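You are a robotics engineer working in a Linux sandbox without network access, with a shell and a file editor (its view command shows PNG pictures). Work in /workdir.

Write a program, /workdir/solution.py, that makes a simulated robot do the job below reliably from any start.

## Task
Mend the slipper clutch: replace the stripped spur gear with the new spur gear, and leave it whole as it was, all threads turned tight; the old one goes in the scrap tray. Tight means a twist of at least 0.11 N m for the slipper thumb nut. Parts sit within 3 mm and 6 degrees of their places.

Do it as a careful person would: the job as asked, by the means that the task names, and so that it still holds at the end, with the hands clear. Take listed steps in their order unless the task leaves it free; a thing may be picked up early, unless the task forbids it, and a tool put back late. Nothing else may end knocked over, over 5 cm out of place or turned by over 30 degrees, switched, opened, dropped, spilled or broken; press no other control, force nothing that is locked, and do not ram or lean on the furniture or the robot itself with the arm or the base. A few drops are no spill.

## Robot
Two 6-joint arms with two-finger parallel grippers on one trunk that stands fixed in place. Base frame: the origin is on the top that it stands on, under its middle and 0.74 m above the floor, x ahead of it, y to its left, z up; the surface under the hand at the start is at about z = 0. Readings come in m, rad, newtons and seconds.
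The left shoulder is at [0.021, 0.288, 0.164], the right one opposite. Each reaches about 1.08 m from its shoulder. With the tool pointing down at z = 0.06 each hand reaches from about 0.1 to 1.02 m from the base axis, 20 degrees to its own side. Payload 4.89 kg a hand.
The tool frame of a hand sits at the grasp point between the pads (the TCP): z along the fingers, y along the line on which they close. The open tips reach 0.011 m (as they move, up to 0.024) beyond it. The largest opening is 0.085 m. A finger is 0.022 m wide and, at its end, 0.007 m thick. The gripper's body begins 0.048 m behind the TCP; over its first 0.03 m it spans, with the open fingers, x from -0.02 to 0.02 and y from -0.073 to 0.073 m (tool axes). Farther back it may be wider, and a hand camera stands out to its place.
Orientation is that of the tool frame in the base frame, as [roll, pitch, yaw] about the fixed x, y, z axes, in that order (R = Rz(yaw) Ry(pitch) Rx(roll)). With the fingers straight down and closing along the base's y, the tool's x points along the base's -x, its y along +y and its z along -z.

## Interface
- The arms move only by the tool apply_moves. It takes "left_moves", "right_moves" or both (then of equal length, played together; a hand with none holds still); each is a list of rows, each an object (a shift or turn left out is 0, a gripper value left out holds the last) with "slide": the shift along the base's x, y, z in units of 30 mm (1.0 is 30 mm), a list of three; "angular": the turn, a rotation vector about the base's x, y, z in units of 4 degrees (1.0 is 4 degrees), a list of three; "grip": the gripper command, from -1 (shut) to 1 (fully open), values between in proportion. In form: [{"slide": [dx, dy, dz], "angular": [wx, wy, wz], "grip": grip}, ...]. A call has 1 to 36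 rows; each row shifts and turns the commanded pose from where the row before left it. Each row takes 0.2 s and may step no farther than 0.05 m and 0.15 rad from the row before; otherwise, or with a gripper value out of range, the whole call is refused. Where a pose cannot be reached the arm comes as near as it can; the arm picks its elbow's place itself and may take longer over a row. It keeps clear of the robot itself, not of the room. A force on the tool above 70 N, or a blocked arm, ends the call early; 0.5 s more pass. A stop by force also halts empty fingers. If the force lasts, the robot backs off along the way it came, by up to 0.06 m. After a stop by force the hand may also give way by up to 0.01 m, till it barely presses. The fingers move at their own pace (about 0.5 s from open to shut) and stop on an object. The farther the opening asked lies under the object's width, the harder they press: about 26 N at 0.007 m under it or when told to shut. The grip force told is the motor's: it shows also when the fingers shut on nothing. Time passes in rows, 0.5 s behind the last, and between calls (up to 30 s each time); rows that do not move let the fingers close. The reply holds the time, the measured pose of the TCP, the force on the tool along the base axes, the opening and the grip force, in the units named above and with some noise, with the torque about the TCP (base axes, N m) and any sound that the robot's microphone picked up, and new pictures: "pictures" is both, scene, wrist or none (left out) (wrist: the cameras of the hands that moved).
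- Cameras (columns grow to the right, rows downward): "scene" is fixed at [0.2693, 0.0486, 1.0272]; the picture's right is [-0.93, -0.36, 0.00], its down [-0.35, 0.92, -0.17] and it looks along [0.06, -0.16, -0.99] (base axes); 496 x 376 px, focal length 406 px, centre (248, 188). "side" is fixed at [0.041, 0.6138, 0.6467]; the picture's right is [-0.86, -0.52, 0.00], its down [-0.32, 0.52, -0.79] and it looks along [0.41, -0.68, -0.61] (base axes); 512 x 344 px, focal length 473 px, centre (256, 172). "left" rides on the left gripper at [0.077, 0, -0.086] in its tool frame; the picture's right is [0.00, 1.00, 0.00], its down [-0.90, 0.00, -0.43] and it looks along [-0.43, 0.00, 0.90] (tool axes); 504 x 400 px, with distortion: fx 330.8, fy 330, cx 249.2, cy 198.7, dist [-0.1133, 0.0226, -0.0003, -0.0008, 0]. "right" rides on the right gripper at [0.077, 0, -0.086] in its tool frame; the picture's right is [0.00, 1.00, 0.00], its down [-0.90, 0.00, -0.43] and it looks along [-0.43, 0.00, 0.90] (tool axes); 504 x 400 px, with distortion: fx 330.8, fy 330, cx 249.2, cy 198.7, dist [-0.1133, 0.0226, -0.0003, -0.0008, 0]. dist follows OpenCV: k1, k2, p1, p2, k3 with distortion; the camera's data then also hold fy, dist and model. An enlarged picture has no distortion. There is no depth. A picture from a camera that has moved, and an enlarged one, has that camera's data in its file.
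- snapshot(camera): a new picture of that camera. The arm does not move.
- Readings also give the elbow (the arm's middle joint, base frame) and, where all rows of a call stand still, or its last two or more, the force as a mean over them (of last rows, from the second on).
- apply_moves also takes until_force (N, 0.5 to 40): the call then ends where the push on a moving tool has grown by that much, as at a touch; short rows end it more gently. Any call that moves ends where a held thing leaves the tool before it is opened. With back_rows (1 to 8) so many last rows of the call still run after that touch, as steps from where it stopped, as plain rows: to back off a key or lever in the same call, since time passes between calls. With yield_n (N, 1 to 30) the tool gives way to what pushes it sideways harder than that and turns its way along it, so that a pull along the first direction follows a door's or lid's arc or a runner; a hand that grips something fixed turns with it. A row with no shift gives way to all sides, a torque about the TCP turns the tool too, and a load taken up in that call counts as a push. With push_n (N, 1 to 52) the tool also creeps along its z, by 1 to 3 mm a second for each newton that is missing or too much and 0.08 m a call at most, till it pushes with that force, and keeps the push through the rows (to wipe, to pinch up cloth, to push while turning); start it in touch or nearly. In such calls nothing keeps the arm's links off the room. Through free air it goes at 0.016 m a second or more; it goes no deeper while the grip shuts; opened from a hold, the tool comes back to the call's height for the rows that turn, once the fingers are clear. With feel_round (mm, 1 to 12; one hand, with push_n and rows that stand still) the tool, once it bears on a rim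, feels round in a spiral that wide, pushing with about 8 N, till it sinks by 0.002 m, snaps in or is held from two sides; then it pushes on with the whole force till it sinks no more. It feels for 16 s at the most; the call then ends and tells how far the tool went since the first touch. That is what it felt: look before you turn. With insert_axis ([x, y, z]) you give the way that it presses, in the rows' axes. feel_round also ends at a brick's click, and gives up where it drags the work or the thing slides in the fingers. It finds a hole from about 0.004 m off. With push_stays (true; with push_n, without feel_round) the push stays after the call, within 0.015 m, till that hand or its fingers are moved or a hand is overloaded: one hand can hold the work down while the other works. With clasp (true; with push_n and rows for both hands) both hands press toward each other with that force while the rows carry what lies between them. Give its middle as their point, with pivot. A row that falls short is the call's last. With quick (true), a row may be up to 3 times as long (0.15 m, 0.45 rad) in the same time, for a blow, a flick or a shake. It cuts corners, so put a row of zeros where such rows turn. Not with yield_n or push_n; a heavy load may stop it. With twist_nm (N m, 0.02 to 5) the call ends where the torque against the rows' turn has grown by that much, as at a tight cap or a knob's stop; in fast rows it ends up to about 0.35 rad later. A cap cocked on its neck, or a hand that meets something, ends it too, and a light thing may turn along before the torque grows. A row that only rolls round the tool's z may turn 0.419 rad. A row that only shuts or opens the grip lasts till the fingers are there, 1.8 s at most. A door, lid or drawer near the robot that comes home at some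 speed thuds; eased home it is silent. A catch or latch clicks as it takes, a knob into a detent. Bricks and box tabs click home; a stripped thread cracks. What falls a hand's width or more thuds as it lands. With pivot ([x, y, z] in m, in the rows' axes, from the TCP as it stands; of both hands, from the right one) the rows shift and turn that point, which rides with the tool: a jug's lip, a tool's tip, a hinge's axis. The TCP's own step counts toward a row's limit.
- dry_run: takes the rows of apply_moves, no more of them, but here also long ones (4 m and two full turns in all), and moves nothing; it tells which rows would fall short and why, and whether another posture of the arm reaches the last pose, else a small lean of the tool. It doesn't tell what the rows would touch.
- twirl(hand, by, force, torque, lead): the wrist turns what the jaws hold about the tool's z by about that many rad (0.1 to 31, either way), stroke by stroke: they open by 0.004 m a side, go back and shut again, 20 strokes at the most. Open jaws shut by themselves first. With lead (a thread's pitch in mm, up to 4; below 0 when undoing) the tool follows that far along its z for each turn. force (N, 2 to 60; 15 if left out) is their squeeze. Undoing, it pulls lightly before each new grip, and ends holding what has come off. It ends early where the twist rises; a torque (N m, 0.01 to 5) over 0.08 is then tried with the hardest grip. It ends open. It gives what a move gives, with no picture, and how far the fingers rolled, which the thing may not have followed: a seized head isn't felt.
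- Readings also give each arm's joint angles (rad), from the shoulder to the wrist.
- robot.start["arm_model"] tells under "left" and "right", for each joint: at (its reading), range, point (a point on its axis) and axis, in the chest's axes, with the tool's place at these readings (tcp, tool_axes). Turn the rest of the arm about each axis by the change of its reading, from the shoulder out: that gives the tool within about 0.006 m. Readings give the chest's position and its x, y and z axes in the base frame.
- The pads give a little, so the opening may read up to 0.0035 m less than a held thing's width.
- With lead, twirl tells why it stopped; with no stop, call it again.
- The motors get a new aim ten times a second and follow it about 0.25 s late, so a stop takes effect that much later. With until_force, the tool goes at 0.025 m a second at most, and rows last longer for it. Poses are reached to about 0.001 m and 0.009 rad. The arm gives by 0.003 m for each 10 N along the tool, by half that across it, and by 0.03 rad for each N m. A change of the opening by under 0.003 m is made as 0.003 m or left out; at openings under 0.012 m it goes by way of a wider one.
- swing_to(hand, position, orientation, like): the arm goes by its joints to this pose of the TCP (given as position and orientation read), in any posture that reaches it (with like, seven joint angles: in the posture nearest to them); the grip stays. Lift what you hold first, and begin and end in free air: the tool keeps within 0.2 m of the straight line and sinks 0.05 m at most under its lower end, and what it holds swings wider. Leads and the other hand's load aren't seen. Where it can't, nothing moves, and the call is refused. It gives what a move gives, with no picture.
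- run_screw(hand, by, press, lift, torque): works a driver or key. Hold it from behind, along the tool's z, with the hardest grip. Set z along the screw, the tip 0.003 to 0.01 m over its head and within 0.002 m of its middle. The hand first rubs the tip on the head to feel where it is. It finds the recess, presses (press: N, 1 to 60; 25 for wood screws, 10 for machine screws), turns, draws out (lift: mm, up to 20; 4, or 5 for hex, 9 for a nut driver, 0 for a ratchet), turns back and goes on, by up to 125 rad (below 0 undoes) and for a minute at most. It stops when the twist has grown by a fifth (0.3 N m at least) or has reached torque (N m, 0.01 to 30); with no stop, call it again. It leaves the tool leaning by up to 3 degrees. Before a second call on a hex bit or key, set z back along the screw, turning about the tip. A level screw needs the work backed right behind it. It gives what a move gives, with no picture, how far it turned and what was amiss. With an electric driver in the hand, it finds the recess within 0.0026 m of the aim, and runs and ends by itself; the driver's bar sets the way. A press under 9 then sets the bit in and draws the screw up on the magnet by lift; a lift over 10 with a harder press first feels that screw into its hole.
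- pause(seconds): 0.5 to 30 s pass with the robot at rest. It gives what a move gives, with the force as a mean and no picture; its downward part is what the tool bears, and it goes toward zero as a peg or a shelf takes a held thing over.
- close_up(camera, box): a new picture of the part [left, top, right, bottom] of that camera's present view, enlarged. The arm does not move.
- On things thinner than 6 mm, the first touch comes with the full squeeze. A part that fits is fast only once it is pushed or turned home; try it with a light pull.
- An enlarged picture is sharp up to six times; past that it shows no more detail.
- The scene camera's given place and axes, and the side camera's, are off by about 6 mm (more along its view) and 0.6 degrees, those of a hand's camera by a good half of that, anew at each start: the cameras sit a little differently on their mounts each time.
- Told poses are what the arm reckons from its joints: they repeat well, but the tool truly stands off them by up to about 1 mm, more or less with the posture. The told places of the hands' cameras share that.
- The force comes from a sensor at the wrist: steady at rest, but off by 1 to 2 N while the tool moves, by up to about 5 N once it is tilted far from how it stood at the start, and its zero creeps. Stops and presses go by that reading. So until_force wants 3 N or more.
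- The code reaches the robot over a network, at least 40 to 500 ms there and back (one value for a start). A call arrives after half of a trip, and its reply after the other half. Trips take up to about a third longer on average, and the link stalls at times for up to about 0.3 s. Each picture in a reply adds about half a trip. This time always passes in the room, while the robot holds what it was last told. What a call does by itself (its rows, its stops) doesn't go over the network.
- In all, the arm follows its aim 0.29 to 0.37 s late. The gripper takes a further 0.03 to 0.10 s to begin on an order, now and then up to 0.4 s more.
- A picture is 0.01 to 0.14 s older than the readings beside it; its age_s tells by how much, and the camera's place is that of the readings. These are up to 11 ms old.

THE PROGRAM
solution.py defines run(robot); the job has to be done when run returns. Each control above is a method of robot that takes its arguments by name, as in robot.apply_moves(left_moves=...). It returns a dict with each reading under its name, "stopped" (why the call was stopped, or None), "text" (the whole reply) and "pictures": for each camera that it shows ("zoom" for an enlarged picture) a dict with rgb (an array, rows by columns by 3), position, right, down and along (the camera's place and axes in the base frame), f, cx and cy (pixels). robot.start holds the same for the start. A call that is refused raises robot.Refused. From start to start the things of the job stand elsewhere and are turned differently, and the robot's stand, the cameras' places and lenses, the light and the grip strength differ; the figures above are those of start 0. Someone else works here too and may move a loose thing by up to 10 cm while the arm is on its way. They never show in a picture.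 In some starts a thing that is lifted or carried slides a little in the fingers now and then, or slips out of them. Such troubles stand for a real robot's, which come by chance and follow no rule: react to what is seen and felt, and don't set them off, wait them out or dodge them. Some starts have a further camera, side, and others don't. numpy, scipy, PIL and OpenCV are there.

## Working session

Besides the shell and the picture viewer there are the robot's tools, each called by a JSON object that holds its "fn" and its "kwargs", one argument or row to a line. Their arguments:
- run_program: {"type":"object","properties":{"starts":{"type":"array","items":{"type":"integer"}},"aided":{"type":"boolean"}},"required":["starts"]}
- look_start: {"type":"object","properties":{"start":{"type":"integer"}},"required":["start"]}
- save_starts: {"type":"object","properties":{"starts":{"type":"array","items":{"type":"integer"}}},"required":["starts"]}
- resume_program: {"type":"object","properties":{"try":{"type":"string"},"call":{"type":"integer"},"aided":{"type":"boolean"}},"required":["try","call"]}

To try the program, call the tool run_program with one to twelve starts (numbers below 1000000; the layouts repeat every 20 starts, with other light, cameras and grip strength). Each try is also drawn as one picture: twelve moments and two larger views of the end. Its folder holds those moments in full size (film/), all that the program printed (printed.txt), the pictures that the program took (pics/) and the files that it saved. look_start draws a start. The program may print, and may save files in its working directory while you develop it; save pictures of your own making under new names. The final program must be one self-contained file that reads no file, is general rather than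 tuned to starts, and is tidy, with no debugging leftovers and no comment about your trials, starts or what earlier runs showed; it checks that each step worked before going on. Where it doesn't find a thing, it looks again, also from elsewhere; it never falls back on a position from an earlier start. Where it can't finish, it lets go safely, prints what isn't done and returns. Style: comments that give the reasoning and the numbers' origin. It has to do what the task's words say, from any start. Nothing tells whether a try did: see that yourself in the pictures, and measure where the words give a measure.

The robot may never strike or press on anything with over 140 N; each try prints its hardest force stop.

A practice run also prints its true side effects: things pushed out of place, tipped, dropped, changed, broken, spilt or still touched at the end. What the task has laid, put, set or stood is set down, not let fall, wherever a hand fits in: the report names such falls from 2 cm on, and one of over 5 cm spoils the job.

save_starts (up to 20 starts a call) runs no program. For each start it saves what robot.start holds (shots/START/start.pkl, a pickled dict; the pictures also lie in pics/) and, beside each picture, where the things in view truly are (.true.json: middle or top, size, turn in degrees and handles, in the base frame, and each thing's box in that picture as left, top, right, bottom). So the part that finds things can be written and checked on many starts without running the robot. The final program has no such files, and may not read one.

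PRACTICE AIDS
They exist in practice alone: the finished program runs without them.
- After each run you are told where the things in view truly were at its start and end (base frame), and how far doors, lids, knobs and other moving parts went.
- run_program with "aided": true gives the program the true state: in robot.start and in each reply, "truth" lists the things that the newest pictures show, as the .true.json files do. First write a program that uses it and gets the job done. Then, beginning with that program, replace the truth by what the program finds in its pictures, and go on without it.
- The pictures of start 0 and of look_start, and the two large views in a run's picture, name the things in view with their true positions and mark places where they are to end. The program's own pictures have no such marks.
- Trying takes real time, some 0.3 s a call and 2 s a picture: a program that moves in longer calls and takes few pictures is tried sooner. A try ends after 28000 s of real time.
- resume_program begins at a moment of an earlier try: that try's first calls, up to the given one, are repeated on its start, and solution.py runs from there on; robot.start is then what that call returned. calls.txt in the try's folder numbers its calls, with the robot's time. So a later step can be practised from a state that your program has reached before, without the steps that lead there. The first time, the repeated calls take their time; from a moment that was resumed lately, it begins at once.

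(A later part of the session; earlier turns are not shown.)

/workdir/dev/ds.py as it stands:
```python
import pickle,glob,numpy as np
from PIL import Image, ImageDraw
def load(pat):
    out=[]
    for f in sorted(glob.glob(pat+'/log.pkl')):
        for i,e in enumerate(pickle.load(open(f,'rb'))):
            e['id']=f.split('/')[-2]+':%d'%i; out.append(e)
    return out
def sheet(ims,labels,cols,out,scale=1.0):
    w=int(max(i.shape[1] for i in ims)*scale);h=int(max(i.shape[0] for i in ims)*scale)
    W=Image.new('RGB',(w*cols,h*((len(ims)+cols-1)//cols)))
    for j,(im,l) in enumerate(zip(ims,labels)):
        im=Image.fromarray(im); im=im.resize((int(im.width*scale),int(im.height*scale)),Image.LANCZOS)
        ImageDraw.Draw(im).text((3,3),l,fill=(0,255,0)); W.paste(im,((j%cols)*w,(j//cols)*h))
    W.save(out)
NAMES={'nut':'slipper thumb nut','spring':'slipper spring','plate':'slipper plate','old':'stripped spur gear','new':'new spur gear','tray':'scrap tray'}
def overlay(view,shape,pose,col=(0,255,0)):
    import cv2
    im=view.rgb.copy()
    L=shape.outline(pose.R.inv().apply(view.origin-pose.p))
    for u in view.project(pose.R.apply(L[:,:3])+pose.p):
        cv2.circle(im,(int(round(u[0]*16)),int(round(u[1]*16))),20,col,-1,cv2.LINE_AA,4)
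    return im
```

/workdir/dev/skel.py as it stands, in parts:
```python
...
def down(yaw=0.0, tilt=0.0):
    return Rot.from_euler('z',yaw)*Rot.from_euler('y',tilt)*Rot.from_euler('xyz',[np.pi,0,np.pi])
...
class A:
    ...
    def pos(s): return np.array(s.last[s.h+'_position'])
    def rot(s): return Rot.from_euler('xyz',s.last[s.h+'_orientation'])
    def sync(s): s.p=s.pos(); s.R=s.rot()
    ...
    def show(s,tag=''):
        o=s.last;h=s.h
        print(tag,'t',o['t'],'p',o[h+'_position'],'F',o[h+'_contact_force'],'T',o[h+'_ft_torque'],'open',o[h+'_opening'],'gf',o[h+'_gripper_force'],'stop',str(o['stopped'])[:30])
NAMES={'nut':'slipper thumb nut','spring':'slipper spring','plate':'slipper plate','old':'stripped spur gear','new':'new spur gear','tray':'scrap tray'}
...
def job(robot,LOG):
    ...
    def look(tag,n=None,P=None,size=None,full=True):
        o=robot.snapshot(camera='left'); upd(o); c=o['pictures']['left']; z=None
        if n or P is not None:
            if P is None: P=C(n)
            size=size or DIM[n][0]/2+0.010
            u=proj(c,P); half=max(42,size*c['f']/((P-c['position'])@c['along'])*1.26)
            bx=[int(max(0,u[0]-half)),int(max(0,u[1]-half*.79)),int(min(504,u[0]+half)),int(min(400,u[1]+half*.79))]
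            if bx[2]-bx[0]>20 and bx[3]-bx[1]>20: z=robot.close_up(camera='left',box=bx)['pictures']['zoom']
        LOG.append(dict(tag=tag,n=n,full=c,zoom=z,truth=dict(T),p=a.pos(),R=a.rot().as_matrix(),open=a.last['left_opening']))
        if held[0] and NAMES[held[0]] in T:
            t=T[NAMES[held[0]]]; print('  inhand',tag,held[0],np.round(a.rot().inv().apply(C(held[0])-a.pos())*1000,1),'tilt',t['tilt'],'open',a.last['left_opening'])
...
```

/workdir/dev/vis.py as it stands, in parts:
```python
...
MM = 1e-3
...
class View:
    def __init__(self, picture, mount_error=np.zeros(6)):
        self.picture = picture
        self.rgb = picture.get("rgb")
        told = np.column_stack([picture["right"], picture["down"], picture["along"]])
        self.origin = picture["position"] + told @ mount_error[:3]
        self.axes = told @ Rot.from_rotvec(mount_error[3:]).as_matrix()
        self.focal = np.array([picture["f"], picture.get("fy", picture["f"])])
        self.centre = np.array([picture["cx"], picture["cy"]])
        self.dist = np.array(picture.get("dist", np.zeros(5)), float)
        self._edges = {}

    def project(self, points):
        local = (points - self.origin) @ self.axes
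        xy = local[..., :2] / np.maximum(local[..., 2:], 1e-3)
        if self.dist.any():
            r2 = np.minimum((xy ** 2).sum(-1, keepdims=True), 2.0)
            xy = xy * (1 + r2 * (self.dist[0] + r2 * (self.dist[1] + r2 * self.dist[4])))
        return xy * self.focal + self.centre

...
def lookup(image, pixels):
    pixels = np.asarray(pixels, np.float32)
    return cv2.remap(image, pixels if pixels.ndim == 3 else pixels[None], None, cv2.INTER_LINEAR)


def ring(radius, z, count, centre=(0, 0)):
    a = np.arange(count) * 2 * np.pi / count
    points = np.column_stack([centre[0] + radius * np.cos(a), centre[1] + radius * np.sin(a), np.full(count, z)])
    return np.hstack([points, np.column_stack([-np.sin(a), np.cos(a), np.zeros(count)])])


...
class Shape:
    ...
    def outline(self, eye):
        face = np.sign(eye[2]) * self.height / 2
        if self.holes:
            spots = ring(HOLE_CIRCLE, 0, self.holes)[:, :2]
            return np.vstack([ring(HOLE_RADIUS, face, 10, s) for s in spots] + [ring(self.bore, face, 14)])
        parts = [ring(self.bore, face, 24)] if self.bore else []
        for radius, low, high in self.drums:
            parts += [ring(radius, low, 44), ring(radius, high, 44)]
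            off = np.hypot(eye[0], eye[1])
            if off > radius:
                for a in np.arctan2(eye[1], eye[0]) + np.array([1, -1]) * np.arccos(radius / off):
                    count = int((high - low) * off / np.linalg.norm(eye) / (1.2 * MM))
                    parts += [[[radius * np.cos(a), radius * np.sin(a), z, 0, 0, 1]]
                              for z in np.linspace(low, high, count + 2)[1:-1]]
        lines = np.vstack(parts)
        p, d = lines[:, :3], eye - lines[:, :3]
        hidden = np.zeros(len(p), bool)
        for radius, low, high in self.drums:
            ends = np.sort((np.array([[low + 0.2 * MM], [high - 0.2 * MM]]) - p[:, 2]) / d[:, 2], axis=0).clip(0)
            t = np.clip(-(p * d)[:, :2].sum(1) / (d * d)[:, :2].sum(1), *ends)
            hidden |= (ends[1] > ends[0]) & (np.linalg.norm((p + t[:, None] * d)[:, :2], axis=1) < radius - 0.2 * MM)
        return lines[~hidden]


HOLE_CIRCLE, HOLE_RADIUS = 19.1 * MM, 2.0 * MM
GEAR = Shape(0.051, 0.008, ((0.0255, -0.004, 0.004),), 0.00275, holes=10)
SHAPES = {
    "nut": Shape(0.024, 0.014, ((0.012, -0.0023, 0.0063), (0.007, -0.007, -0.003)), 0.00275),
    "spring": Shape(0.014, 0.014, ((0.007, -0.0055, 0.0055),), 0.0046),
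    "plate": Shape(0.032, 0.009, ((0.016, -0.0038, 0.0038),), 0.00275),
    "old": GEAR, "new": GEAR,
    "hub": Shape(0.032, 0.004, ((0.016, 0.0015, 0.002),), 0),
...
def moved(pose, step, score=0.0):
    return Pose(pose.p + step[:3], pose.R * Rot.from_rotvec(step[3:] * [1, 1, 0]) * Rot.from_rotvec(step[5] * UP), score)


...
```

View /tmp/a.png

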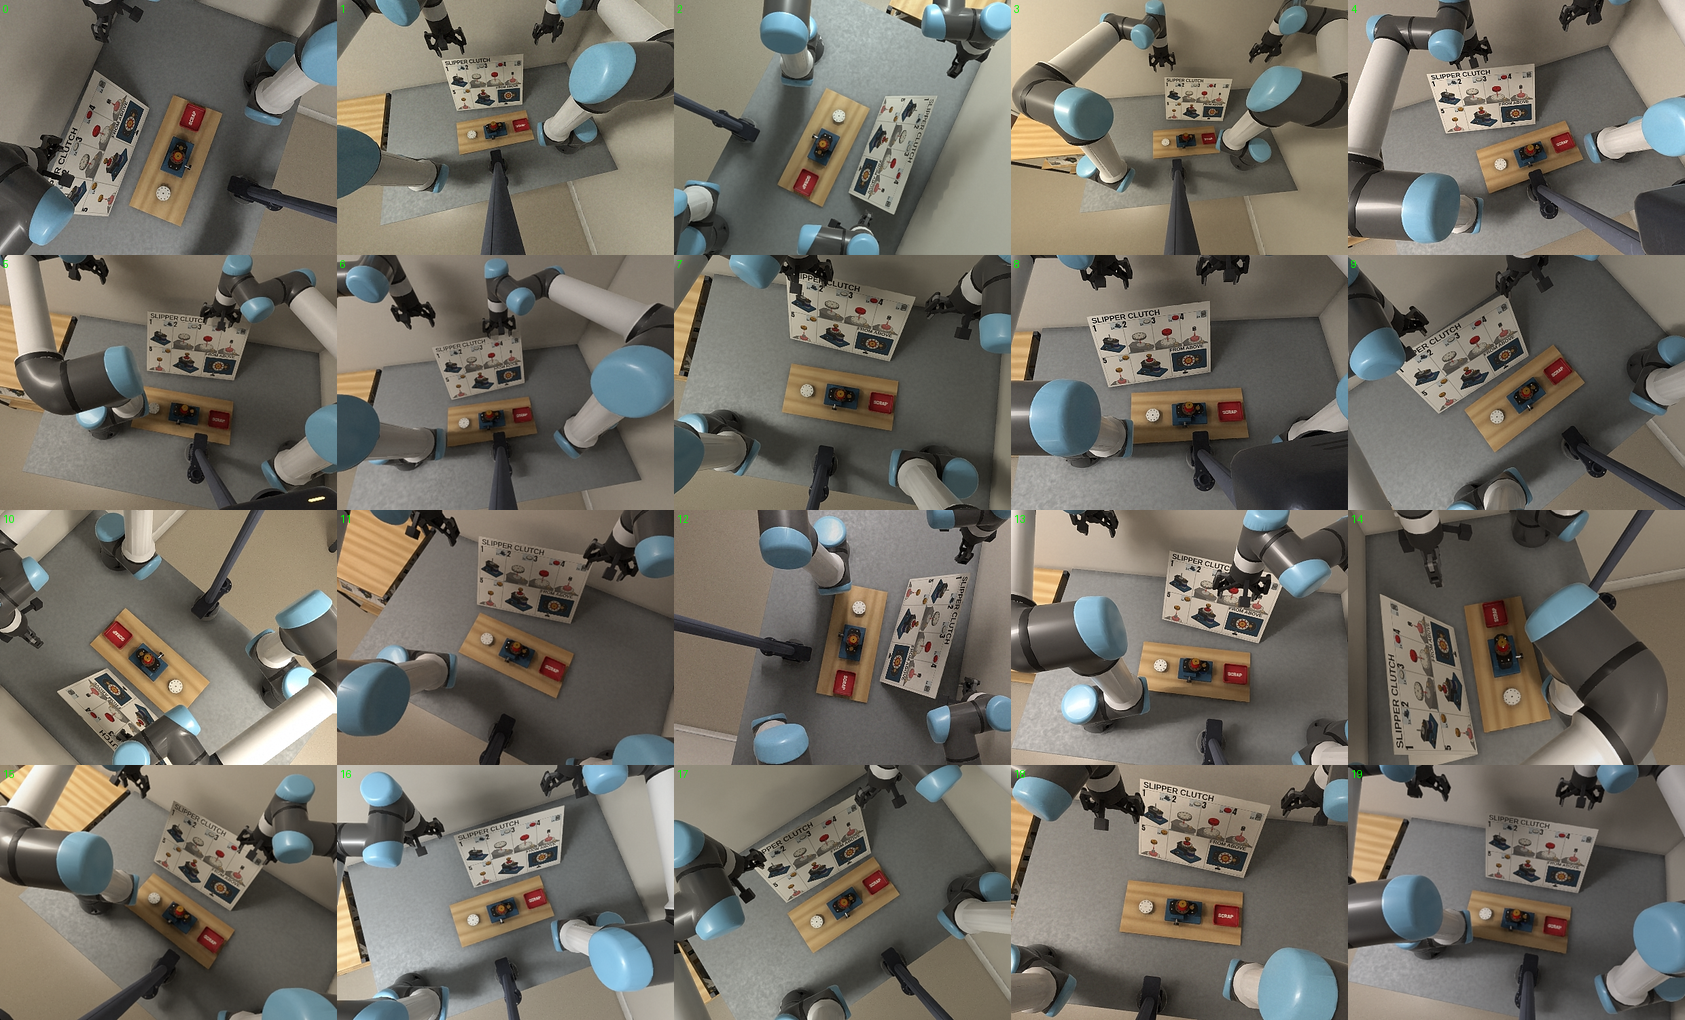

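```bash
cd /workdir && python3 - <<'E'
s=open('dev/vis.py').read()
s=s.replace("19.1 * MM, 2.0 * MM","19.5 * MM, 2.08 * MM").replace("0.00275","0.0028").replace("(0.012, -0.0023, 0.0063)","(0.012, -0.0024, 0.0065)").replace("(0.016, -0.0038, 0.0038)","(0.016, -0.0041, 0.0041)").replace('Shape(0.014, 0.014, ((0.007, -0.0055, 0.0055),), 0.0046)','Shape(0.014, 0.014, ((0.0063, -0.0058, 0.0058),), 0.0048)')
s=s.replace("face = np.sign(eye[2]) * self.height / 2","face = np.sign(eye[2]) * (self.height / 2 if self.width > 0.02 else 0.0056)")
open('dev/vis.py','w').write(s)
E
cat > dev/col.py <<'E'
import sys,time,glob,pickle; sys.path.insert(0,'dev')
from ds import *
from vis import *
np.set_printoptions(precision=2,suppress=True,linewidth=200)
C=pickle.load(open('dev/cal.pkl','rb'))
from collections import defaultdict
G=defaultdict(list)
def feat(c):
    c=np.log(c.astype(float)+8); return np.stack([c[...,0]-c[...,1],c[...,1]-c[...,2],c.mean(-1)],-1)
def samp(v,P):
    return np.median(feat(lookup(v.rgb,v.project(P))[0]),0)
RR={'nut':0.007,'plate':0.011,'old':0.013,'new':0.013,'spring':0.0056}
for run in C:
    for e in load(run):
        T=e['truth']
        if e['tag']=='over':
            v=View(e['full'],C[run]); S=np.array(T[NAMES['new']]['centre'])*[1,1,0]-[0,0.135,0]
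            pts=lambda x,y,z:S+np.array([[x+a,y+b,z] for a in(-.002,0,.002) for b in np.linspace(-.01,.01,9)])
            for k,p in dict(wood=(0.07,0.08,0.009),wood2=(-0.08,-0.1,0.009),table=(-0.13,0,0),blue=(-0.036,-0.055,0.017),tray=(-0.02,-0.16,0.012),black=(0,0.036,0.073)).items(): G['o '+k].append(samp(v,pts(*p)))
            for n in('nut','new'): G['o '+n].append(samp(v,ring(RR[n],0.005,30)[:,:3]+T[NAMES[n]]['centre']))
        elif e['zoom'] is not None and e['n'] and e['tag'] in('high','hover','at','held','above','put','cal','done') and NAMES[e['n']] in T:
            n=e['n']; v=View(e['zoom'],C[run]); G[n+(' stack' if T[NAMES[n]]['centre'][2]>0.05 else ' low')].append(samp(v,ring(RR[n],SHAPES[n].height/2,30)[:,:3]+T[NAMES[n]]['centre']))
for k in sorted(G):
    a=np.array(G[k]); print('%-14s %3d'%(k,len(a)),'R/G',np.percentile(a[:,0],[0,5,50,95,100]),'G/B',np.percentile(a[:,1],[0,5,50,95,100]),'L',np.percentile(a[:,2],[0,5,50,95,100]))
E
python3 dev/col.py
```

```text
new low         72 R/G [-0.01 -0.    0.04  0.1   0.12] G/B [0.   0.04 0.1  0.17 0.19] L [4.63 4.84 5.11 5.45 5.57]
new stack       30 R/G [-0.01 -0.    0.04  0.1   0.12] G/B [0.   0.03 0.1  0.17 0.19] L [4.78 4.84 5.13 5.41 5.57]
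nut low         76 R/G [0.31 0.31 0.36 0.42 0.43] G/B [0.97 0.99 1.08 1.16 1.2 ] L [3.9  3.97 4.22 4.55 4.63]
nut stack      158 R/G [0.   0.09 0.36 0.43 0.44] G/B [0.15 0.57 1.07 1.18 1.23] L [3.79 3.93 4.29 5.23 5.52]
o black         16 R/G [0.   0.03 0.07 0.13 0.15] G/B [0.02 0.04 0.1  0.17 0.21] L [3.16 3.37 3.63 3.95 4.14]
o blue          16 R/G [-0.41 -0.39 -0.35 -0.29 -0.28] G/B [-0.24 -0.24 -0.17 -0.11 -0.09] L [3.83 3.97 4.18 4.4  4.65]
o new           16 R/G [-0.01 -0.    0.03  0.09  0.1 ] G/B [0.   0.   0.08 0.14 0.17] L [5.11 5.17 5.36 5.53 5.57]
o nut           16 R/G [0.3  0.31 0.35 0.41 0.42] G/B [0.95 0.97 1.05 1.15 1.19] L [3.81 4.02 4.23 4.47 4.68]
o table         16 R/G [-0.04 -0.04  0.01  0.07  0.08] G/B [-0.07 -0.03  0.05  0.11  0.15] L [3.38 4.12 4.66 4.9  5.18]
o tray          16 R/G [1.27 1.3  1.36 1.4  1.44] G/B [-0.11 -0.1  -0.05  0.04  0.06] L [3.71 3.78 3.98 4.27 4.49]
o wood          16 R/G [0.03 0.1  0.18 0.24 0.25] G/B [0.26 0.27 0.34 0.41 0.45] L [4.76 4.83 5.01 5.25 5.44]
o wood2         16 R/G [0.14 0.16 0.21 0.26 0.28] G/B [0.3  0.31 0.37 0.44 0.45] L [4.42 4.58 4.79 5.05 5.27]
old low         16 R/G [0.27 0.28 0.32 0.37 0.39] G/B [0.28 0.3  0.36 0.42 0.44] L [4.07 4.17 4.37 4.54 4.71]
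old stack       48 R/G [0.26 0.27 0.31 0.38 0.39] G/B [0.27 0.29 0.36 0.44 0.46] L [3.73 3.81 4.08 4.43 4.58]
plate low       88 R/G [1.66 1.68 1.78 1.89 1.93] G/B [-0.09 -0.04  0.04  0.13  0.15] L [3.46 3.52 3.74 4.11 4.35]
plate stack     78 R/G [1.64 1.69 1.76 1.86 1.88] G/B [-0.07 -0.04  0.04  0.13  0.17] L [3.46 3.61 3.82 4.1  4.33]
spring low      87 R/G [0.   0.03 0.07 0.16 0.22] G/B [0.06 0.07 0.13 0.24 0.33] L [3.92 4.09 4.47 4.72 5.01]
spring stack    76 R/G [0.   0.01 0.07 0.13 0.14] G/B [0.03 0.05 0.12 0.18 0.21] L [3.44 3.69 4.36 4.75 4.94]
```

```bash
cd /workdir && cat > /tmp/v.py <<'E'
import sys,time,glob,pickle; sys.path.insert(0,'dev')
from ds import *
from vis import *
C=pickle.load(open('dev/cal.pkl','rb'))
run='runs/011_start7'; d=load(run); S=np.array([0.262,-0.018,0])
BOX=[(-.042,.042,-.070,.062,.017),(-.058,.042,-.015,.04,.04),(-.027,.027,-.056,.047,.073),(-.009,.009,-.041,-.023,.091)]
def draw(v,k=1.6):
    im=cv2.resize(v.rgb,None,fx=k,fy=k,interpolation=cv2.INTER_CUBIC); im=np.clip(255*(im/255.)**0.7,0,255).astype(np.uint8)
    for (x0,x1,y0,y1,z),c in zip(BOX,[(0,255,0),(255,255,0),(255,0,255),(0,255,255)]):
        P=np.array([[x0,y0,z],[x1,y0,z],[x1,y1,z],[x0,y1,z],[x0,y0,z]]); P=np.vstack([np.linspace(a,b,15) for a,b in zip(P,P[1:])])+S
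        for u in (v.project(P)+.5)*k-.5: cv2.circle(im,tuple(int(a) for a in u),1,c,-1)
    return im
g=lambda D,t,n,k=0:[e for e in D if e['tag']==t and e['n']==n][k]
L=[g(d,'put','nut'),g(d,'high','nut'),g(d,'high','new'),g(d,'high','plate',1)]
sheet([draw(View(e['full'],C[run])) for e in L],['']*4,2,'/tmp/a.png')
E
python3 /tmp/v.py; ls runs/011_start7/film | head -20
```

```text
00_0s.png
01_11s.png
02_27s.png
03_41s.png
04_186s.png
05_229s.png
06_270s.png
07_300s.png
08_333s.png
09_370s.png
10_439s.png
11_478s.png
```

View /tmp/a.png

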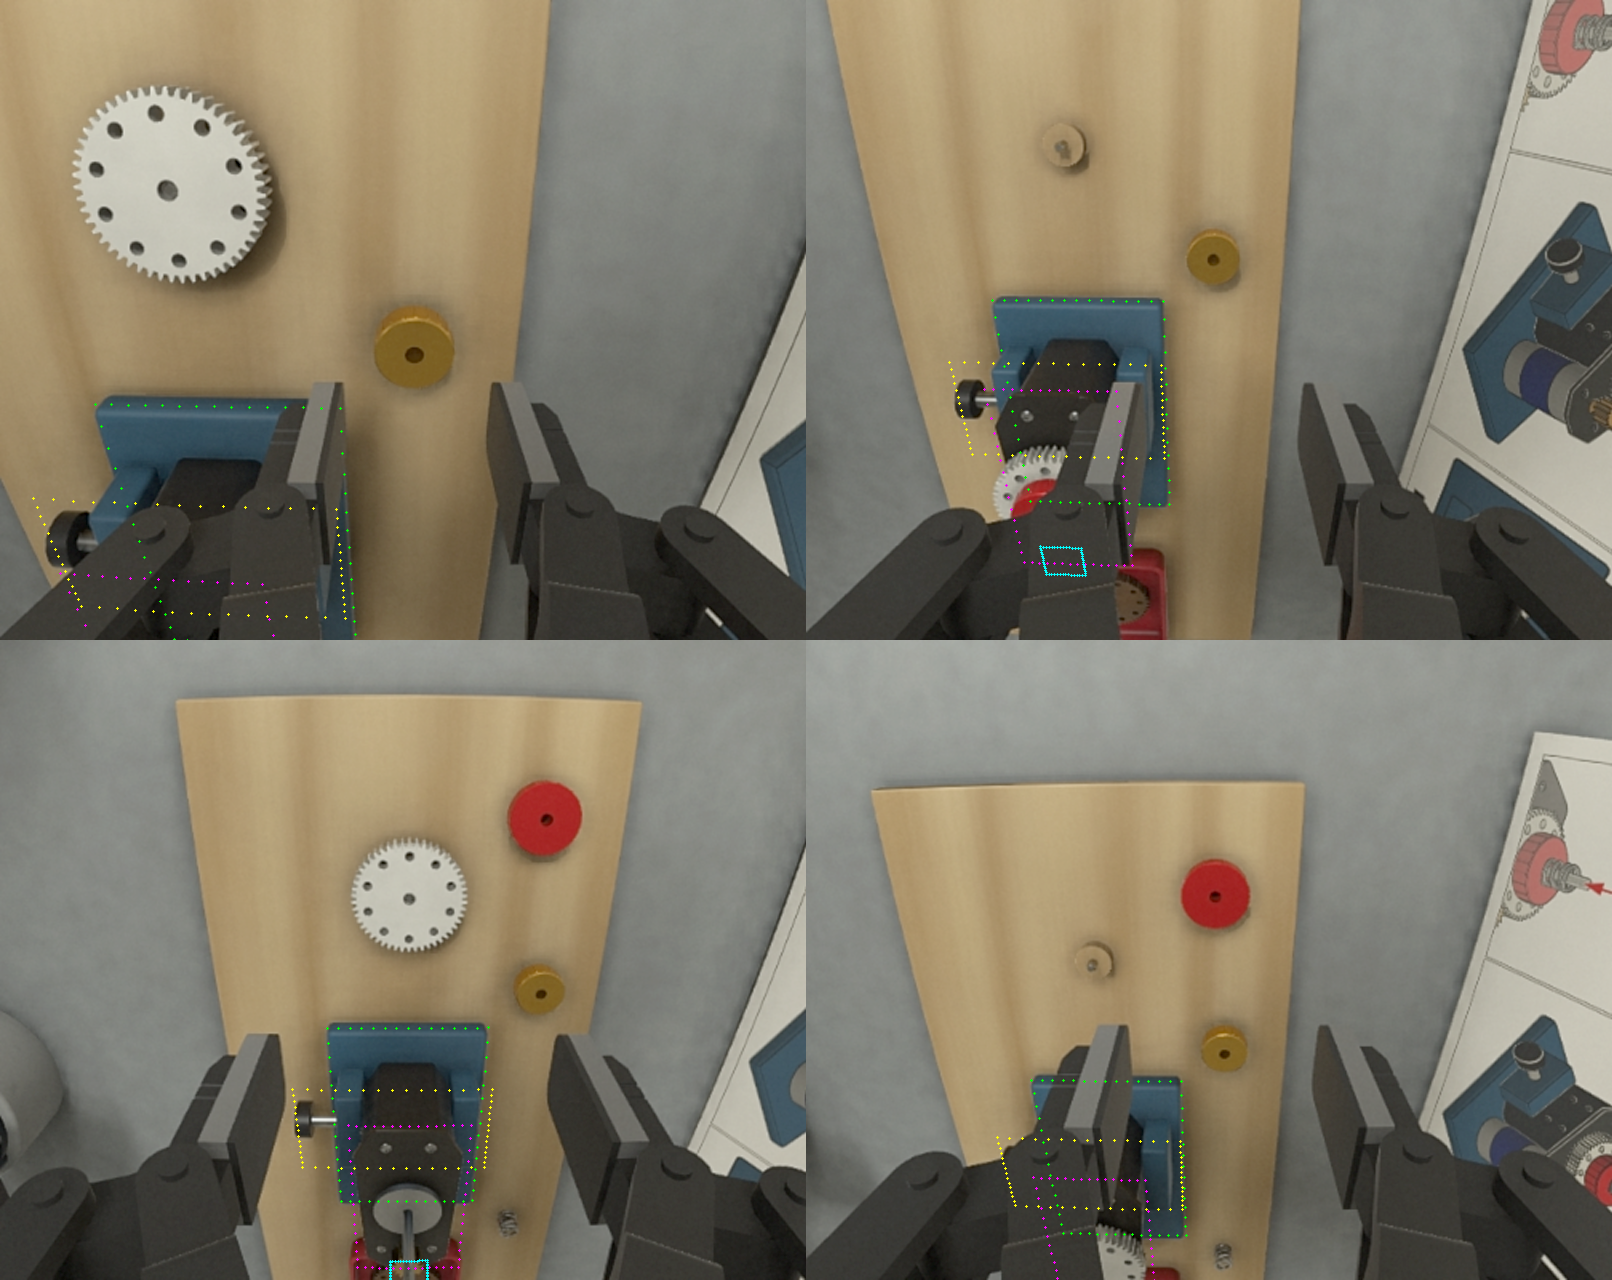

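```bash
cd /workdir && grep -H -E "MOVED|DROP|TILTED" runs/*/out.txt runs/*/printed.txt 2>/dev/null | cut -c1-220 | head -30; grep -h "twirl" runs/011_start2/out.txt | head -5 | cut -c1-260; grep -h -E "insert|feel" runs/011*/out.txt | awk '{print $1,$2,$3}' | sort | uniq -c | sort -k2,3 -k4,4n | awk '{printf "%s %s %s x%s; ",$2,$3,$4,$1}'
```

```text
runs/011_start11/out.txt:MOVED 462.2 slipper spring [ 0.068 -0.095  0.016] [ 0.079 -0.067  0.016] -110.0 0 hand [ 0.068 -0.095  0.069]
runs/011_start17/out.txt:MOVED 379.7 new spur gear [0.    0.    0.113] [0.    0.    0.085] -86.0 0 hand [ 0.    -0.     0.134]
runs/009_start3/printed.txt:    if n in T and np.linalg.norm(np.array(T[n]['centre'])-t['centre'])>0.004 and n!=NAMES.get(held[0]): print('MOVED',o['t'],n,T[n]['centre'],t['centre'],t['yaw'],t['tilt'],'hand',a.pos())
runs/009_start4/printed.txt:    if n in T and np.linalg.norm(np.array(T[n]['centre'])-t['centre'])>0.004 and n!=NAMES.get(held[0]): print('MOVED',o['t'],n,T[n]['centre'],t['centre'],t['yaw'],t['tilt'],'hand',a.pos())
runs/009_start5/printed.txt:DROP new [0.162, 0.217, 0.02] [0.    0.135 0.02 ] 0 -90.0
runs/009_start5/printed.txt:DROP new [0.162, 0.217, 0.02] [0.    0.135 0.02 ] 0 -90.0
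runs/009_start5/printed.txt:DROP new [0.162, 0.217, 0.02] [0.    0.135 0.02 ] 0 -90.0
runs/009_start5/printed.txt:DROP plate [0.115, 0.239, 0.014] [-0.047  0.157  0.014] 0 -90.0
runs/009_start5/printed.txt:DROP plate [0.115, 0.239, 0.014] [-0.047  0.157  0.014] 0 -90.0
runs/009_start5/printed.txt:DROP plate [0.115, 0.239, 0.014] [-0.047  0.157  0.014] 0 -90.0
runs/009_start5/printed.txt:DROP spring [0.222, 0.266, 0.016] [0.06  0.184 0.016] 0 -91.0
runs/009_start5/printed.txt:DROP spring [0.222, 0.266, 0.016] [0.06  0.184 0.016] 0 -91.0
runs/009_start5/printed.txt:DROP spring [0.222, 0.266, 0.016] [0.06  0.184 0.016] 0 -91.0
twirl -16.232 t 105.6 p [0.3125, 0.0822, 0.1398] F [-0.1, 0.1, -0.3] T [-0.01, -0.02, -0.01] open 0.0355 gf 0.0 stop None
twirl -15.708 t 180.9 p [0.3124, 0.0824, 0.1418] F [-0.2, -0.1, 0.3] T [0.04, -0.03, 0.0] open 0.0355 gf 0.0 stop None
twirl -6.283 t 211.3 p [0.312, 0.0824, 0.147] F [-0.2, 0.4, -0.8] T [-0.05, -0.04, -0.01] open 0.024 gf 40.8 stop it has come off its thread and
feel -0.0003 t x1; feel 0.0005 t x1; feel 0.0006 t x1; feel 0.0008 t x1; feel 0.0011 t x1; feel 0.0013 t x1; feel 0.0280 t x1; insert new -0.0016 x1; insert new -0.0008 x2; insert new -0.0005 x1; insert new -0.0001 x1; insert new 0.0003 x1; insert new 0.0004 x1; insert new 0.0005 x1; insert new 0.0006 x2; insert new 0.0274 x1; insert new 0.0410 x1; insert nut 0.0032 x1; insert nut 0.0034 x1; insert nut 0.0035 x1; insert nut 0.0045 x1; insert nut 0.0046 x2; insert nut 0.0048 x2; insert nut 0.0053 x1; insert nut 0.0085 x1; insert nut 0.0090 x1; insert nut 0.0094 x1; insert plate -0.0006 x1; insert plate 0.0000 x1; insert plate 0.0003 x1; insert plate 0.0005 x1; insert plate 0.0007 x1; insert plate 0.0008 x1; insert plate 0.0010 x1; insert plate 0.0202 x1; insert plate 0.0203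 x1; insert plate 0.0206 x1; insert plate 0.0207 x1; insert plate 0.0321 x1; insert spring -0.0008 x1; insert spring -0.0003 x1; insert spring -0.0002 x1; insert spring -0.0001 x2; insert spring 0.0000 x3; insert spring 0.0002 x1; insert spring 0.0004 x1; insert spring 0.0007 x2; 
```

```bash
cd /workdir && cat > dev/main.py <<'E'
"""Mends the slipper clutch: the stripped spur gear is swapped for the new one.

The left hand does the job, guided by its own camera. It unscrews the thumb nut, lays
nut, spring and plate on the board, sets the stripped gear down in the scrap tray, and
puts the new gear, plate, spring and nut on the shaft. Each thing is found by matching
its outline to the edges in an enlarged picture, and is looked at again just before it
is gripped and just after it is let go. A step that fails is begun again from a new look.

Lengths are in metres and angles in radians. The sizes and colours of the things are
measured in pictures of the hand camera; those of the hand come from its description.
"""
from dataclasses import dataclass, replace
from itertools import islice, product

import cv2
import numpy as np
from scipy.optimize import least_squares
from scipy.spatial.transform import Rotation as Rot

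MM = 1e-3
DEG = np.pi / 180
UP = np.array([0.0, 0.0, 1.0])
FLIP = Rot.from_rotvec([0, np.pi, 0])


class Setback(Exception):
    """A step did not work out; it can be begun again."""


# ------------------------------------------------------------------------- geometry

def wrap(angle, middle=0.0, period=2 * np.pi):
    return (angle - middle + period / 2) % period - period / 2 + middle


def about_z(angle):
    return Rot.from_rotvec(angle * UP)


def turn_between(a, b):
    """The shortest turn that takes the unit vector a to the unit vector b."""
    normal = np.cross(a, b)
    sine = np.linalg.norm(normal)
    return Rot.from_rotvec(normal / max(sine, 1e-9) * np.arctan2(sine, a @ b))


def pointing_down(yaw, lean=0.0):
    """A tool orientation. At yaw 0 the fingers close along y and the camera is on the
    robot's side; the lean is about the closing line, and above 0 it lifts the camera."""
    return about_z(yaw) * Rot.from_rotvec([0, lean, 0]) * FLIP


@dataclass(frozen=True, eq=False)
class Pose:
    """A place and an orientation; for a thing that was seen, also how well it matched."""
    p: np.ndarray
    R: Rot = Rot.identity()
    score: float = 0.0

    @property
    def axis(self):
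        return self.R.apply(UP)

    @property
    def yaw(self):
        x = self.R.apply([1, 0, 0])
        return np.arctan2(x[1], x[0])

    def world(self, points):
        return self.R.apply(points) + self.p

    def local(self, points):
        return self.R.inv().apply(points - self.p)

    def carrying(self, inner):
        return Pose(self.world(inner.p), self.R * inner.R)

    def relative(self, outer):
        return Pose(self.local(outer.p), self.R.inv() * outer.R)

    def shifted(self, shift):
        return replace(self, p=self.p + shift)


def at_height(point, z):
    return np.array([point[0], point[1], z])


def apart(a, b):
    """The distance between two points as seen from above."""
    return np.hypot(a[0] - b[0], a[1] - b[1])


def ring(radius, z, count, middle=(0, 0)):
    """Rows of (point, direction) round a level circle."""
    a = np.arange(count) * 2 * np.pi / count
    return np.column_stack([middle[0] + radius * np.cos(a), middle[1] + radius * np.sin(a),
                            np.full(count, z), -np.sin(a), np.cos(a), np.zeros(count)])


# ----------------------------------------------------------------------- the things

@dataclass(frozen=True, eq=False)
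class Part:
    """A round part, about its middle, with z along its axis."""
    name: str
    width: float
    height: float
    drums: tuple    # (radius, low, high) of the cylinders that it shows, less their chamfers
    bore: tuple     # (radius, z) of the rim of its bore
    tint: tuple     # see tints()
    seat: float     # the height of its middle when it is home on the shaft
    bite: float     # how far past its middle the finger tips go
    holes: int = 0  # a gear's teeth make no clean outline, so it is matched by its holes

    def outline(self, eye):
        """Rows of (point, direction) along the edges that can be seen from eye."""
        face = np.copysign(self.bore[1], eye[2])
        lines = [ring(self.bore[0], face, 20)] if self.bore[0] else []
        if self.holes:
            middles = ring(HOLE_CIRCLE, 0, self.holes)
            return np.vstack(lines + [ring(HOLE_RADIUS, face, 10, m) for m in middles])
        off_axis, bearing = np.hypot(eye[0], eye[1]), np.arctan2(eye[1], eye[0])
        for radius, low, high in self.drums:
            lines += [ring(radius, low, 44), ring(radius, high, 44)]
            if off_axis > radius:
                count = int((high - low) * off_axis / np.linalg.norm(eye) / (1.2 * MM))
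                flanks = bearing + np.array([1, -1]) * np.arccos(radius / off_axis)
                lines += [[radius * np.cos(a), radius * np.sin(a), z, 0, 0, 1]
                          for a, z in product(flanks, np.linspace(low, high, count + 2)[1:-1])]
        return self.visible(np.vstack(lines), eye)

    def skin(self, eye):
        """Points on the faces and flanks that can be seen from eye."""
        radius, low, high = self.drums[0]
        middle = (radius + self.bore[0]) / 2
        rings = [ring(middle, low, 16), ring(middle, high, 16), ring(radius, (low + high) / 2, 32)]
        return self.visible(np.vstack(rings), eye)[:, :3]

    def visible(self, lines, eye):
        """Drops the points whose line of sight goes more than 0.2 mm deep through a drum."""
        p, sight = lines[:, :3], eye - lines[:, :3]
        nearest = -(p * sight)[:, :2].sum(1) / (sight * sight)[:, :2].sum(1)
        hidden = np.zeros(len(p), bool)
        for radius, low, high in self.drums:
            faces = np.array([[low + 0.2 * MM], [high - 0.2 * MM]])
            enter, leave = np.sort((faces - p[:, 2]) / sight[:, 2], axis=0).clip(0)
            closest = p + nearest.clip(enter, leave)[:, None] * sight
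            hidden |= (leave > enter) & (np.hypot(*closest.T[:2]) < radius - 0.2 * MM)
        return lines[~hidden]

    def half_height(self, axis):
        """How far it extends above and below its middle with its axis so."""
        return abs(axis[2]) * self.height / 2 + np.hypot(axis[0], axis[1]) * self.width / 2


@dataclass(frozen=True, eq=False)
class Slab:
    """A rectangular thing, about the middle of its top, with y along its long side."""
    name: str
    rims: tuple     # half sizes of the rectangles that its top shows, the outer one first
    tint: tuple
    top: float      # the height of its top where it belongs

    @property
    def width(self):
        return 2 * self.rims[0][1]

    def outline(self, eye):
        along = np.linspace(-0.8, 0.8, 16)  # the corners are rounded and left out
        return np.array([line for (x, y), side, t in product(self.rims, (1, -1), along)
                         for line in ([side * x, t * y, 0, 0, 1, 0], [t * x, side * y, 0, 1, 0, 0])])


BOARD = Slab("board", ((0.100, 0.220),), tint=(0.20, 0.36), top=0.009)
BASE = Slab("gearbox", ((0.042, 0.066),), tint=(-0.35, -0.17), top=0.017)
TRAY = Slab("scrap tray", ((0.038, 0.046), (0.035, 0.043)), tint=(1.36, -0.05), top=0.027)
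TRAY_DEPTH = 0.015

# The finger tips end 1 to 2 mm above a part's underside, so that they stay off what it lies on.
HUB = Part("hub", 0.032, 0.004, ((0.016, 0.0019, 0.002),), (0, 0),
           tint=(0.03, 0.06), seat=0.079, bite=0.0)
OLD_GEAR = Part("stripped gear", 0.051, 0.008, ((0.024, -0.004, 0.004),), (0.0028, 0.004),
                tint=(0.32, 0.36), seat=0.085, bite=0.003, holes=10)
NEW_GEAR = replace(OLD_GEAR, name="new gear", tint=(0.04, 0.10), bite=0.004)
PLATE = Part("plate", 0.032, 0.009, ((0.016, -0.0041, 0.0041),), (0.0028, 0.0045),
             tint=(1.77, 0.04), seat=0.0935, bite=0.003)
SPRING = Part("spring", 0.014, 0.014, ((0.0063, -0.0058, 0.0058),), (0.0048, 0.0056),
              tint=(0.07, 0.13), seat=0.105, bite=0.0055)
NUT = Part("thumb nut", 0.024, 0.014, ((0.012, -0.0024, 0.0065), (0.007, -0.007, -0.003)),
           (0.0028, 0.007), tint=(0.36, 1.08), seat=0.119, bite=0.0045)
HOLE_CIRCLE, HOLE_RADIUS = 19.5 * MM, 2.08 * MM
HOLE_PITCH = 36 * DEG       # holes and teeth repeat at this angle

SHAFT_TIP = 0.122
PITCH_MM = 0.8              # of the shaft's M5 thread
THREAD = 6 * PITCH_MM * MM  # the nut comes off after six turns
# The gearbox as blocks (x, y, half x, half y, top) about the shaft, with the pinion toward -y:
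# foot, vise, housing and pinion. The vise's knob is allowed for on either side.
GEARBOX = ((0, -0.004, 0.042, 0.066, 0.017), (0, 0.015, 0.042, 0.028, 0.042),
           (0, 0.017, 0.058, 0.011, 0.042), (0, -0.005, 0.027, 0.052, 0.073),
           (0, -0.032, 0.009, 0.009, 0.091))
# The leaflet stands behind the board and leans away from it by 27 degrees.
LEAFLET_FOOT, LEAFLET_SLOPE, LEAFLET_TOP = 0.108, 2.0, 0.27

TIGHT = 0.17                # N m: the 0.11 asked for, and three times the sensor's noise on top


# --------------------------------------------------------------------------- seeing

GOOD_MATCH = 0.42           # an outline scores 0.5 to 0.8 on its thing and under 0.3 elsewhere
PART_MATCH = 0.25           # for an outline that is partly hidden, at a place that is known


class View:
    """A picture and its camera; mount is the camera's true shift and turn from its told pose."""

    def __init__(self, picture, mount=np.zeros(6)):
        self.picture = picture
        told = np.column_stack([picture["right"], picture["down"], picture["along"]])
        self.origin = picture["position"] + told @ mount[:3]
        self.axes = told @ Rot.from_rotvec(mount[3:]).as_matrix()
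        self.focal = np.array([picture["f"], picture.get("fy", picture["f"])])
        self.centre = np.array([picture["cx"], picture["cy"]])
        self.dist = np.array(picture.get("dist", np.zeros(5)), float)
        self.fields = {}

    def project(self, points):
        local = (points - self.origin) @ self.axes
        xy = local[..., :2] / np.maximum(local[..., 2:], MM)
        if self.dist.any():
            k1, k2, _, _, k3 = self.dist
            r2 = np.minimum((xy ** 2).sum(-1, keepdims=True), 1.5)  # the lens model ends there
            xy = xy * (1 + r2 * (k1 + r2 * (k2 + r2 * k3)))
        return xy * self.focal + self.centre

    def scale(self, point):
        """Pixels for each metre at that point."""
        return self.focal[0] / max((point - self.origin) @ self.axes[:, 2], MM)

    def sample(self, image, points):
        pixels = self.project(points).astype(np.float32)
        return cv2.remap(image, pixels.reshape(-1, *pixels.shape[-2:]), None, cv2.INTER_LINEAR)

    def edges(self, blur):
        """The edges as (cos, sin) of twice their normal's angle, blurred by so many pixels.

        They are taken from log colours and scaled to the strongest one nearby, so a faint
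        edge counts as much as a bright one, down to three times the picture's grain.
        """
        if not self.fields:
            image = cv2.GaussianBlur(np.log(self.picture["rgb"].astype(np.float32) + 20), (0, 0), 1.2)
            image = 1.5 * image - image.mean(2, keepdims=True)  # hue counts more than shading
            gx, gy = cv2.Sobel(image, -1, 1, 0), cv2.Sobel(image, -1, 0, 1)
            field = np.dstack([(gx * gx - gy * gy).sum(2), (2 * gx * gy).sum(2)])
            power = np.linalg.norm(field, axis=2) + 1e-9
            self.fields[0] = field / (cv2.dilate(power, np.ones((5, 5))) + 9 * np.median(power))[..., None]
        blur = max(round(blur), 1)
        if blur not in self.fields:
            gain = float(np.hypot(1, blur / 1.1))  # keeps a lone edge at its height
            self.fields[blur] = cv2.GaussianBlur(self.fields[0], (0, 0), blur) * gain
        return self.fields[blur]


def tints(rgb):
    """Log red/green and log green/blue, which hardly change with the light's strength."""
    log = np.log(rgb.astype(np.float32) + 8)
    return log[..., :2] - log[..., 1:]


def coloured_like(thing, rgb):
    """A camera's cast shifts a tint by up to 0.1, and strong tints vary more besides."""
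    return np.linalg.norm(tints(rgb) - thing.tint, axis=-1) < 0.17 + 0.12 * np.linalg.norm(thing.tint)


def colour_fits(part, view, pose):
    """A quarter of the skin is enough, since glare can bleach a whole face."""
    skin = pose.world(part.skin(pose.local(view.origin)))
    return coloured_like(part, view.sample(view.picture["rgb"], skin)).mean() > 0.25


def match(thing, views, pose, steps, blur):
    """How well the outline lies on edges after each step (shift, tilt and spin) from pose."""
    turns = Rot.from_rotvec(steps[:, 3:] * [1, 1, 0]) * Rot.from_rotvec(steps[:, 5:] * UP)
    frames = (pose.R * turns).as_matrix().transpose(0, 2, 1)
    scores = []
    for view in views:
        lines = thing.outline(pose.local(view.origin))
        points = lines[:, :3] @ frames + (pose.p + steps[:, :3])[:, None]
        way = view.project(points + 0.1 * MM * lines[:, 3:] @ frames) - view.project(points)
        u, v = way[..., 0], way[..., 1]
        field = view.sample(view.edges(blur * view.scale(pose.p)), points)
        along = (field[..., 0] * (v * v - u * u) - field[..., 1] * 2 * u * v) / (u * u + v * v + 1e-9)
        scores.append(along.clip(-0.3, 1.2).mean(1))
    return np.mean(scores, axis=0)


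def fit(thing, views, pose, reach, rise=0.0, tilt=0.0, spin=0.0):
    """The best match within reach (level), rise (along the first line of sight), tilt and spin.

    Steps are scattered over the whole range on blurred edges; the best few are then
    closed in on, by the cross-entropy method, while the blur shrinks.
    """
    rng = np.random.default_rng(0)
    sight = views[0].origin - pose.p
    mixing = np.eye(6)
    mixing[2, :3] = sight / sight[2]
    cell = max(1.2 * MM, 3 / views[0].scale(pose.p))
    lever = cell / (thing.width / 2)
    depth = lever * sight[2] if len(views) == 1 else 2 * cell  # one view tells depth by size alone
    grain = np.array([cell, cell, depth, 3 * lever, 3 * lever, lever])
    span = np.array([reach, reach, rise, tilt, tilt, spin])

    def best(steps, blur, count):
        return steps[np.argsort(-match(thing, views, pose, steps @ mixing, blur))[:count]]

    count = int(np.clip(2 * np.prod(np.maximum(2 * span / grain, 1)), 200, 6000))
    found = []
    for mean in best(rng.uniform(-span, span, (count, 6)), 0.6 * cell, 3):
        spread = np.diag(np.minimum(span, grain) ** 2)
        for blur in np.geomspace(cell / 2, cell / 8, 10):
            elite = best(rng.multivariate_normal(mean, spread, 100).clip(-span, span), blur, 12)
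            spread = 0.25 * spread + 0.75 * (elite - mean).T @ (elite - mean) / len(elite)
            mean = elite.mean(0)
        step = mean @ mixing
        there = Pose(pose.p + step[:3], pose.R * Rot.from_rotvec(step[3:] * [1, 1, 0]) * about_z(step[5]))
        found.append(replace(there, score=match(thing, views, there, np.zeros((1, 6)), cell / 8)[0]))
    return max(found, key=lambda candidate: candidate.score)


def fit_part(part, views, pose, reach, rise=0.0, tilt=0.0):
    return fit(part, views, pose, reach, rise, tilt, HOLE_PITCH * 0.55 if part.holes else 0.0)


def attitudes(part):
    """Orientations such that any way the part can lie is within 25 degrees of one of them."""
    tilts = ((0, 1), (45, 6), (90, 8), (135, 6), (180, 1)) if part is NUT else ((0, 1), (45, 6), (90, 4))
    return [about_z(k * (90 if tilt == 90 else 120) * 3 * DEG / count / (1 if tilt != 90 else 0.75 if part is NUT else 1.5))
            * Rot.from_rotvec([0, tilt * DEG, 0]) for tilt, count in tilts for k in range(count)]


class Plan:
    """A picture redrawn as a map, from straight above, of the level through middle."""

    def __init__(self, view, middle, half, cell, last_row=np.inf):
        ticks = np.arange(-half, half, cell)
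        self.cell = cell
        self.points = middle + np.stack(np.meshgrid(ticks, ticks, [0.0], indexing="ij"), -1)[:, :, 0]
        rgb = view.picture["rgb"]
        self.rgb = view.sample(cv2.GaussianBlur(rgb, (0, 0), 0.8), self.points)
        pixels = view.project(self.points)
        self.seen = ((pixels > 1) & (pixels < [rgb.shape[1] - 2, min(rgb.shape[0] - 2, last_row)])).all(-1)

    def mask(self, thing):
        return coloured_like(thing, self.rgb) & self.seen

    def mean(self, image, size):
        return cv2.blur(image.astype(np.float32), (int(size / self.cell) | 1,) * 2)

    def gearbox(self):
        """The middle of the blue that has wood all round it, unlike the blue on arms and leaflet."""
        blue = (tints(self.rgb)[..., 0] < -0.17) & self.seen
        wood = self.mean(self.mask(BOARD), 0.22)
        merit = np.minimum(self.mean(blue, 0.13), 0.1) * (wood > 0.3) * wood
        if merit.max() < 0.01:
            return None
        peak = self.points.reshape(-1, 3)[merit.argmax()]
        return self.rectangle(blue & (np.linalg.norm(self.points - peak, axis=-1) < 0.11), 0.06)

    def rectangle(self, mask, gap):
        """The pose of the rectangle round the largest patch of mask, with gaps up to gap closed."""
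        patch = cv2.morphologyEx(mask.astype(np.uint8), cv2.MORPH_OPEN, np.ones((2, 2)))
        joined = cv2.dilate(patch, np.ones((int(gap / self.cell),) * 2))
        count, labels = cv2.connectedComponents(joined)
        if count < 2:
            return None
        inside = (labels == np.bincount(labels[patch > 0]).argmax()) & (patch > 0)
        middle, (across, along), degrees = cv2.minAreaRect(self.points[inside][:, :2].astype(np.float32) / MM)
        yaw = degrees * DEG + (np.pi / 2 if across > along else 0)
        return Pose(np.append(np.array(middle) * MM, self.points[0, 0, 2]), about_z(wrap(yaw, 0, np.pi)))

    def blobs(self, part, allowed, count):
        """The likeliest places: patches of the part's colour that differ from most of their surround."""
        light = np.log(self.rgb.astype(np.float32).mean(2) + 8)
        texture = np.abs(light - self.mean(light, 8 * MM))  # all that tells steel from the grey table
        inner = self.mean(np.dstack([tints(self.rgb), light / 2, 5 * texture]), 0.7 * part.width)
        ways = np.round(ring((part.width + 6 * MM) / self.cell, 0, 8)[:, :2]).astype(int)
        contrast = [np.linalg.norm(inner - np.roll(inner, way, (0, 1)), axis=-1) for way in ways]
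        merit = np.sort(contrast, axis=0)[1] * self.mean(self.mask(part), 0.7 * part.width) * allowed
        for _ in range(count):
            if merit.max() < 0.03:
                return
            peak = self.points.reshape(-1, 3)[merit.argmax()]
            merit[np.linalg.norm(self.points - peak, axis=-1) < 0.6 * part.width + 6 * MM] = 0
            yield peak


def solve_mount(sightings, top):
    """The camera's mount and the place of one point of known height, from its pixels in several views.

    Returns also the worst miss. The weights are the fit's precision and the mount's stated play.
    """
    def misses(x):
        point = np.append(x[6:], top[2])
        views = [(View(picture, x[:6]), pixel) for picture, pixel in sightings]
        off = [(view.project(point) - pixel) / view.scale(point) / (0.15 * MM) for view, pixel in views]
        return np.concatenate(off + [x[:3] / (5 * MM), x[3:6] / (0.4 * DEG)])

    answer = least_squares(misses, np.append(np.zeros(6), top[:2]), x_scale=MM, loss="soft_l1")
    return answer.x[:6], np.append(answer.x[6:], top[2]), np.abs(answer.fun[:-6]).max() * 0.15 * MM


# --------------------------------------------------------------------------- moving

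CARRY = 0.175               # TCP height at which the fingers and their load clear the nut by 1 cm
ABOVE_ALL = 0.38            # TCP height at which the hand clears the leaflet too
LEANS = (-40 * DEG, 50 * DEG)  # beyond these the camera or the wrist comes as low as the fingers
TOUCH, GUARD = 4, 6         # N: a touch that is meant, and one that is not; the sensor is off by 2


def finger_reach(opening):
    """How far the tips stand beyond the TCP: the fingers swing forward as they close."""
    return np.interp(opening, [0.024, 0.032, 0.050, 0.060, 0.085], [0.0238, 0.023, 0.0206, 0.0185, 0.0106])


def hand_points(opening):
    """Points on the outside of fingers, body, camera and wrist, in the tool frame."""
    points = []
    # At each distance back from the tip: a finger's thickness and half its breadth.
    for back, thickness, half in ((0, 0.0075, 0.011), (0.005, 0.008, 0.011), (0.012, 0.012, 0.011),
                                  (0.022, 0.015, 0.011), (0.034, 0.017, 0.014), (0.045, 0.030, 0.020),
                                  (0.057, 0.042, 0.020)):
        outside = min(opening / 2 + thickness, 0.073)
        points += [(x, side * y, finger_reach(opening) - back) for x, side, y in product(
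            np.linspace(-half, half, 5), (1, -1), np.linspace(opening / 2, outside, 4))]
    points += product((-0.02, 0, 0.02), np.linspace(-0.073, 0.073, 15), (-0.048, -0.078))
    points += product(np.linspace(0.03, 0.097, 7), np.linspace(-0.024, 0.024, 5), (-0.072, -0.10))
    wrist = [ring(radius, z, 20)[:, :3] for radius, z in ((0.04, -0.08), (0.045, -0.13), (0.065, -0.19))]
    return np.vstack([points] + wrist)


class Arm:
    """Moves one arm between poses, and remembers where the rows so far have sent it."""

    def __init__(self, robot, side):
        self.robot, self.side, self.reply = robot, side, robot.start
        self.aim = self.pose

    def read(self, name):
        return np.array(self.reply[f"{self.side}_{name}"])

    @property
    def pose(self):
        return Pose(self.read("position"), Rot.from_euler("xyz", self.read("orientation")))

    @property
    def stopped(self):
        return self.reply["stopped"] or ""

    def split(self, R):
        """Yaw and lean. The last joint's 350 degrees of yaw are centred on the first joint's heading."""
        lean = turn_between(-UP, R.apply(UP))
        yaw = (lean.inv() * R * FLIP.inv()).as_rotvec()[2]
        return np.append(lean.as_rotvec()[:2], wrap(yaw, -self.read("joint angles")[0]))

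    def rows(self, start, end, step, turn):
        """Rows along the straight line, turning the way round that the wrist can follow."""
        a, b = self.split(start.R), self.split(end.R)
        count = int(max(np.linalg.norm(end.p - start.p) / step, np.abs(b - a).sum() / turn)) + 1
        angles = np.linspace(a, b, count + 1)
        R = Rot.from_rotvec(angles * [1, 1, 0]) * Rot.from_rotvec(angles * UP)
        return [{"slide": ((end.p - start.p) / count / 0.03).tolist(), "angular": (w / (4 * DEG)).tolist()}
                for w in (R[1:] * R[:-1].inv()).as_rotvec()]

    def can_reach(self, *poses):
        poses = (self.aim,) + poses
        rows = [row for a, b in zip(poses, poses[1:]) for row in self.rows(a, b, 0.15, 0.8)]
        return "fall short" not in self.robot.dry_run(**{f"{self.side}_moves": rows[:36]})["text"]

    def play(self, rows, **options):
        self.reply = self.robot.apply_moves(**{f"{self.side}_moves": rows}, **options)

    def go(self, goal, step=0.03, **options):
        """Whether it got there; a pose out of reach does not count as a stop, so that is measured."""
        rows = self.rows(self.aim, goal, step, 0.14)
        for first in range(0, len(rows), 36):
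            self.play(rows[first:first + 36], **options)
            if self.stopped:
                break
        off = goal.relative(self.pose)
        arrived = not self.stopped and np.linalg.norm(off.p) < 4 * MM and off.R.magnitude() < 3 * DEG
        self.aim = goal if arrived else self.pose
        return arrived

    def settle(self, goal, point=np.zeros(3)):
        """Brings a point of the tool frame to goal; the joints stick by up to 1 mm, so it takes nudges."""
        for _ in range(4):
            miss = goal - self.pose.world(point)
            if np.hypot(miss[0], miss[1]) < 0.35 * MM and abs(miss[2]) < 0.7 * MM:
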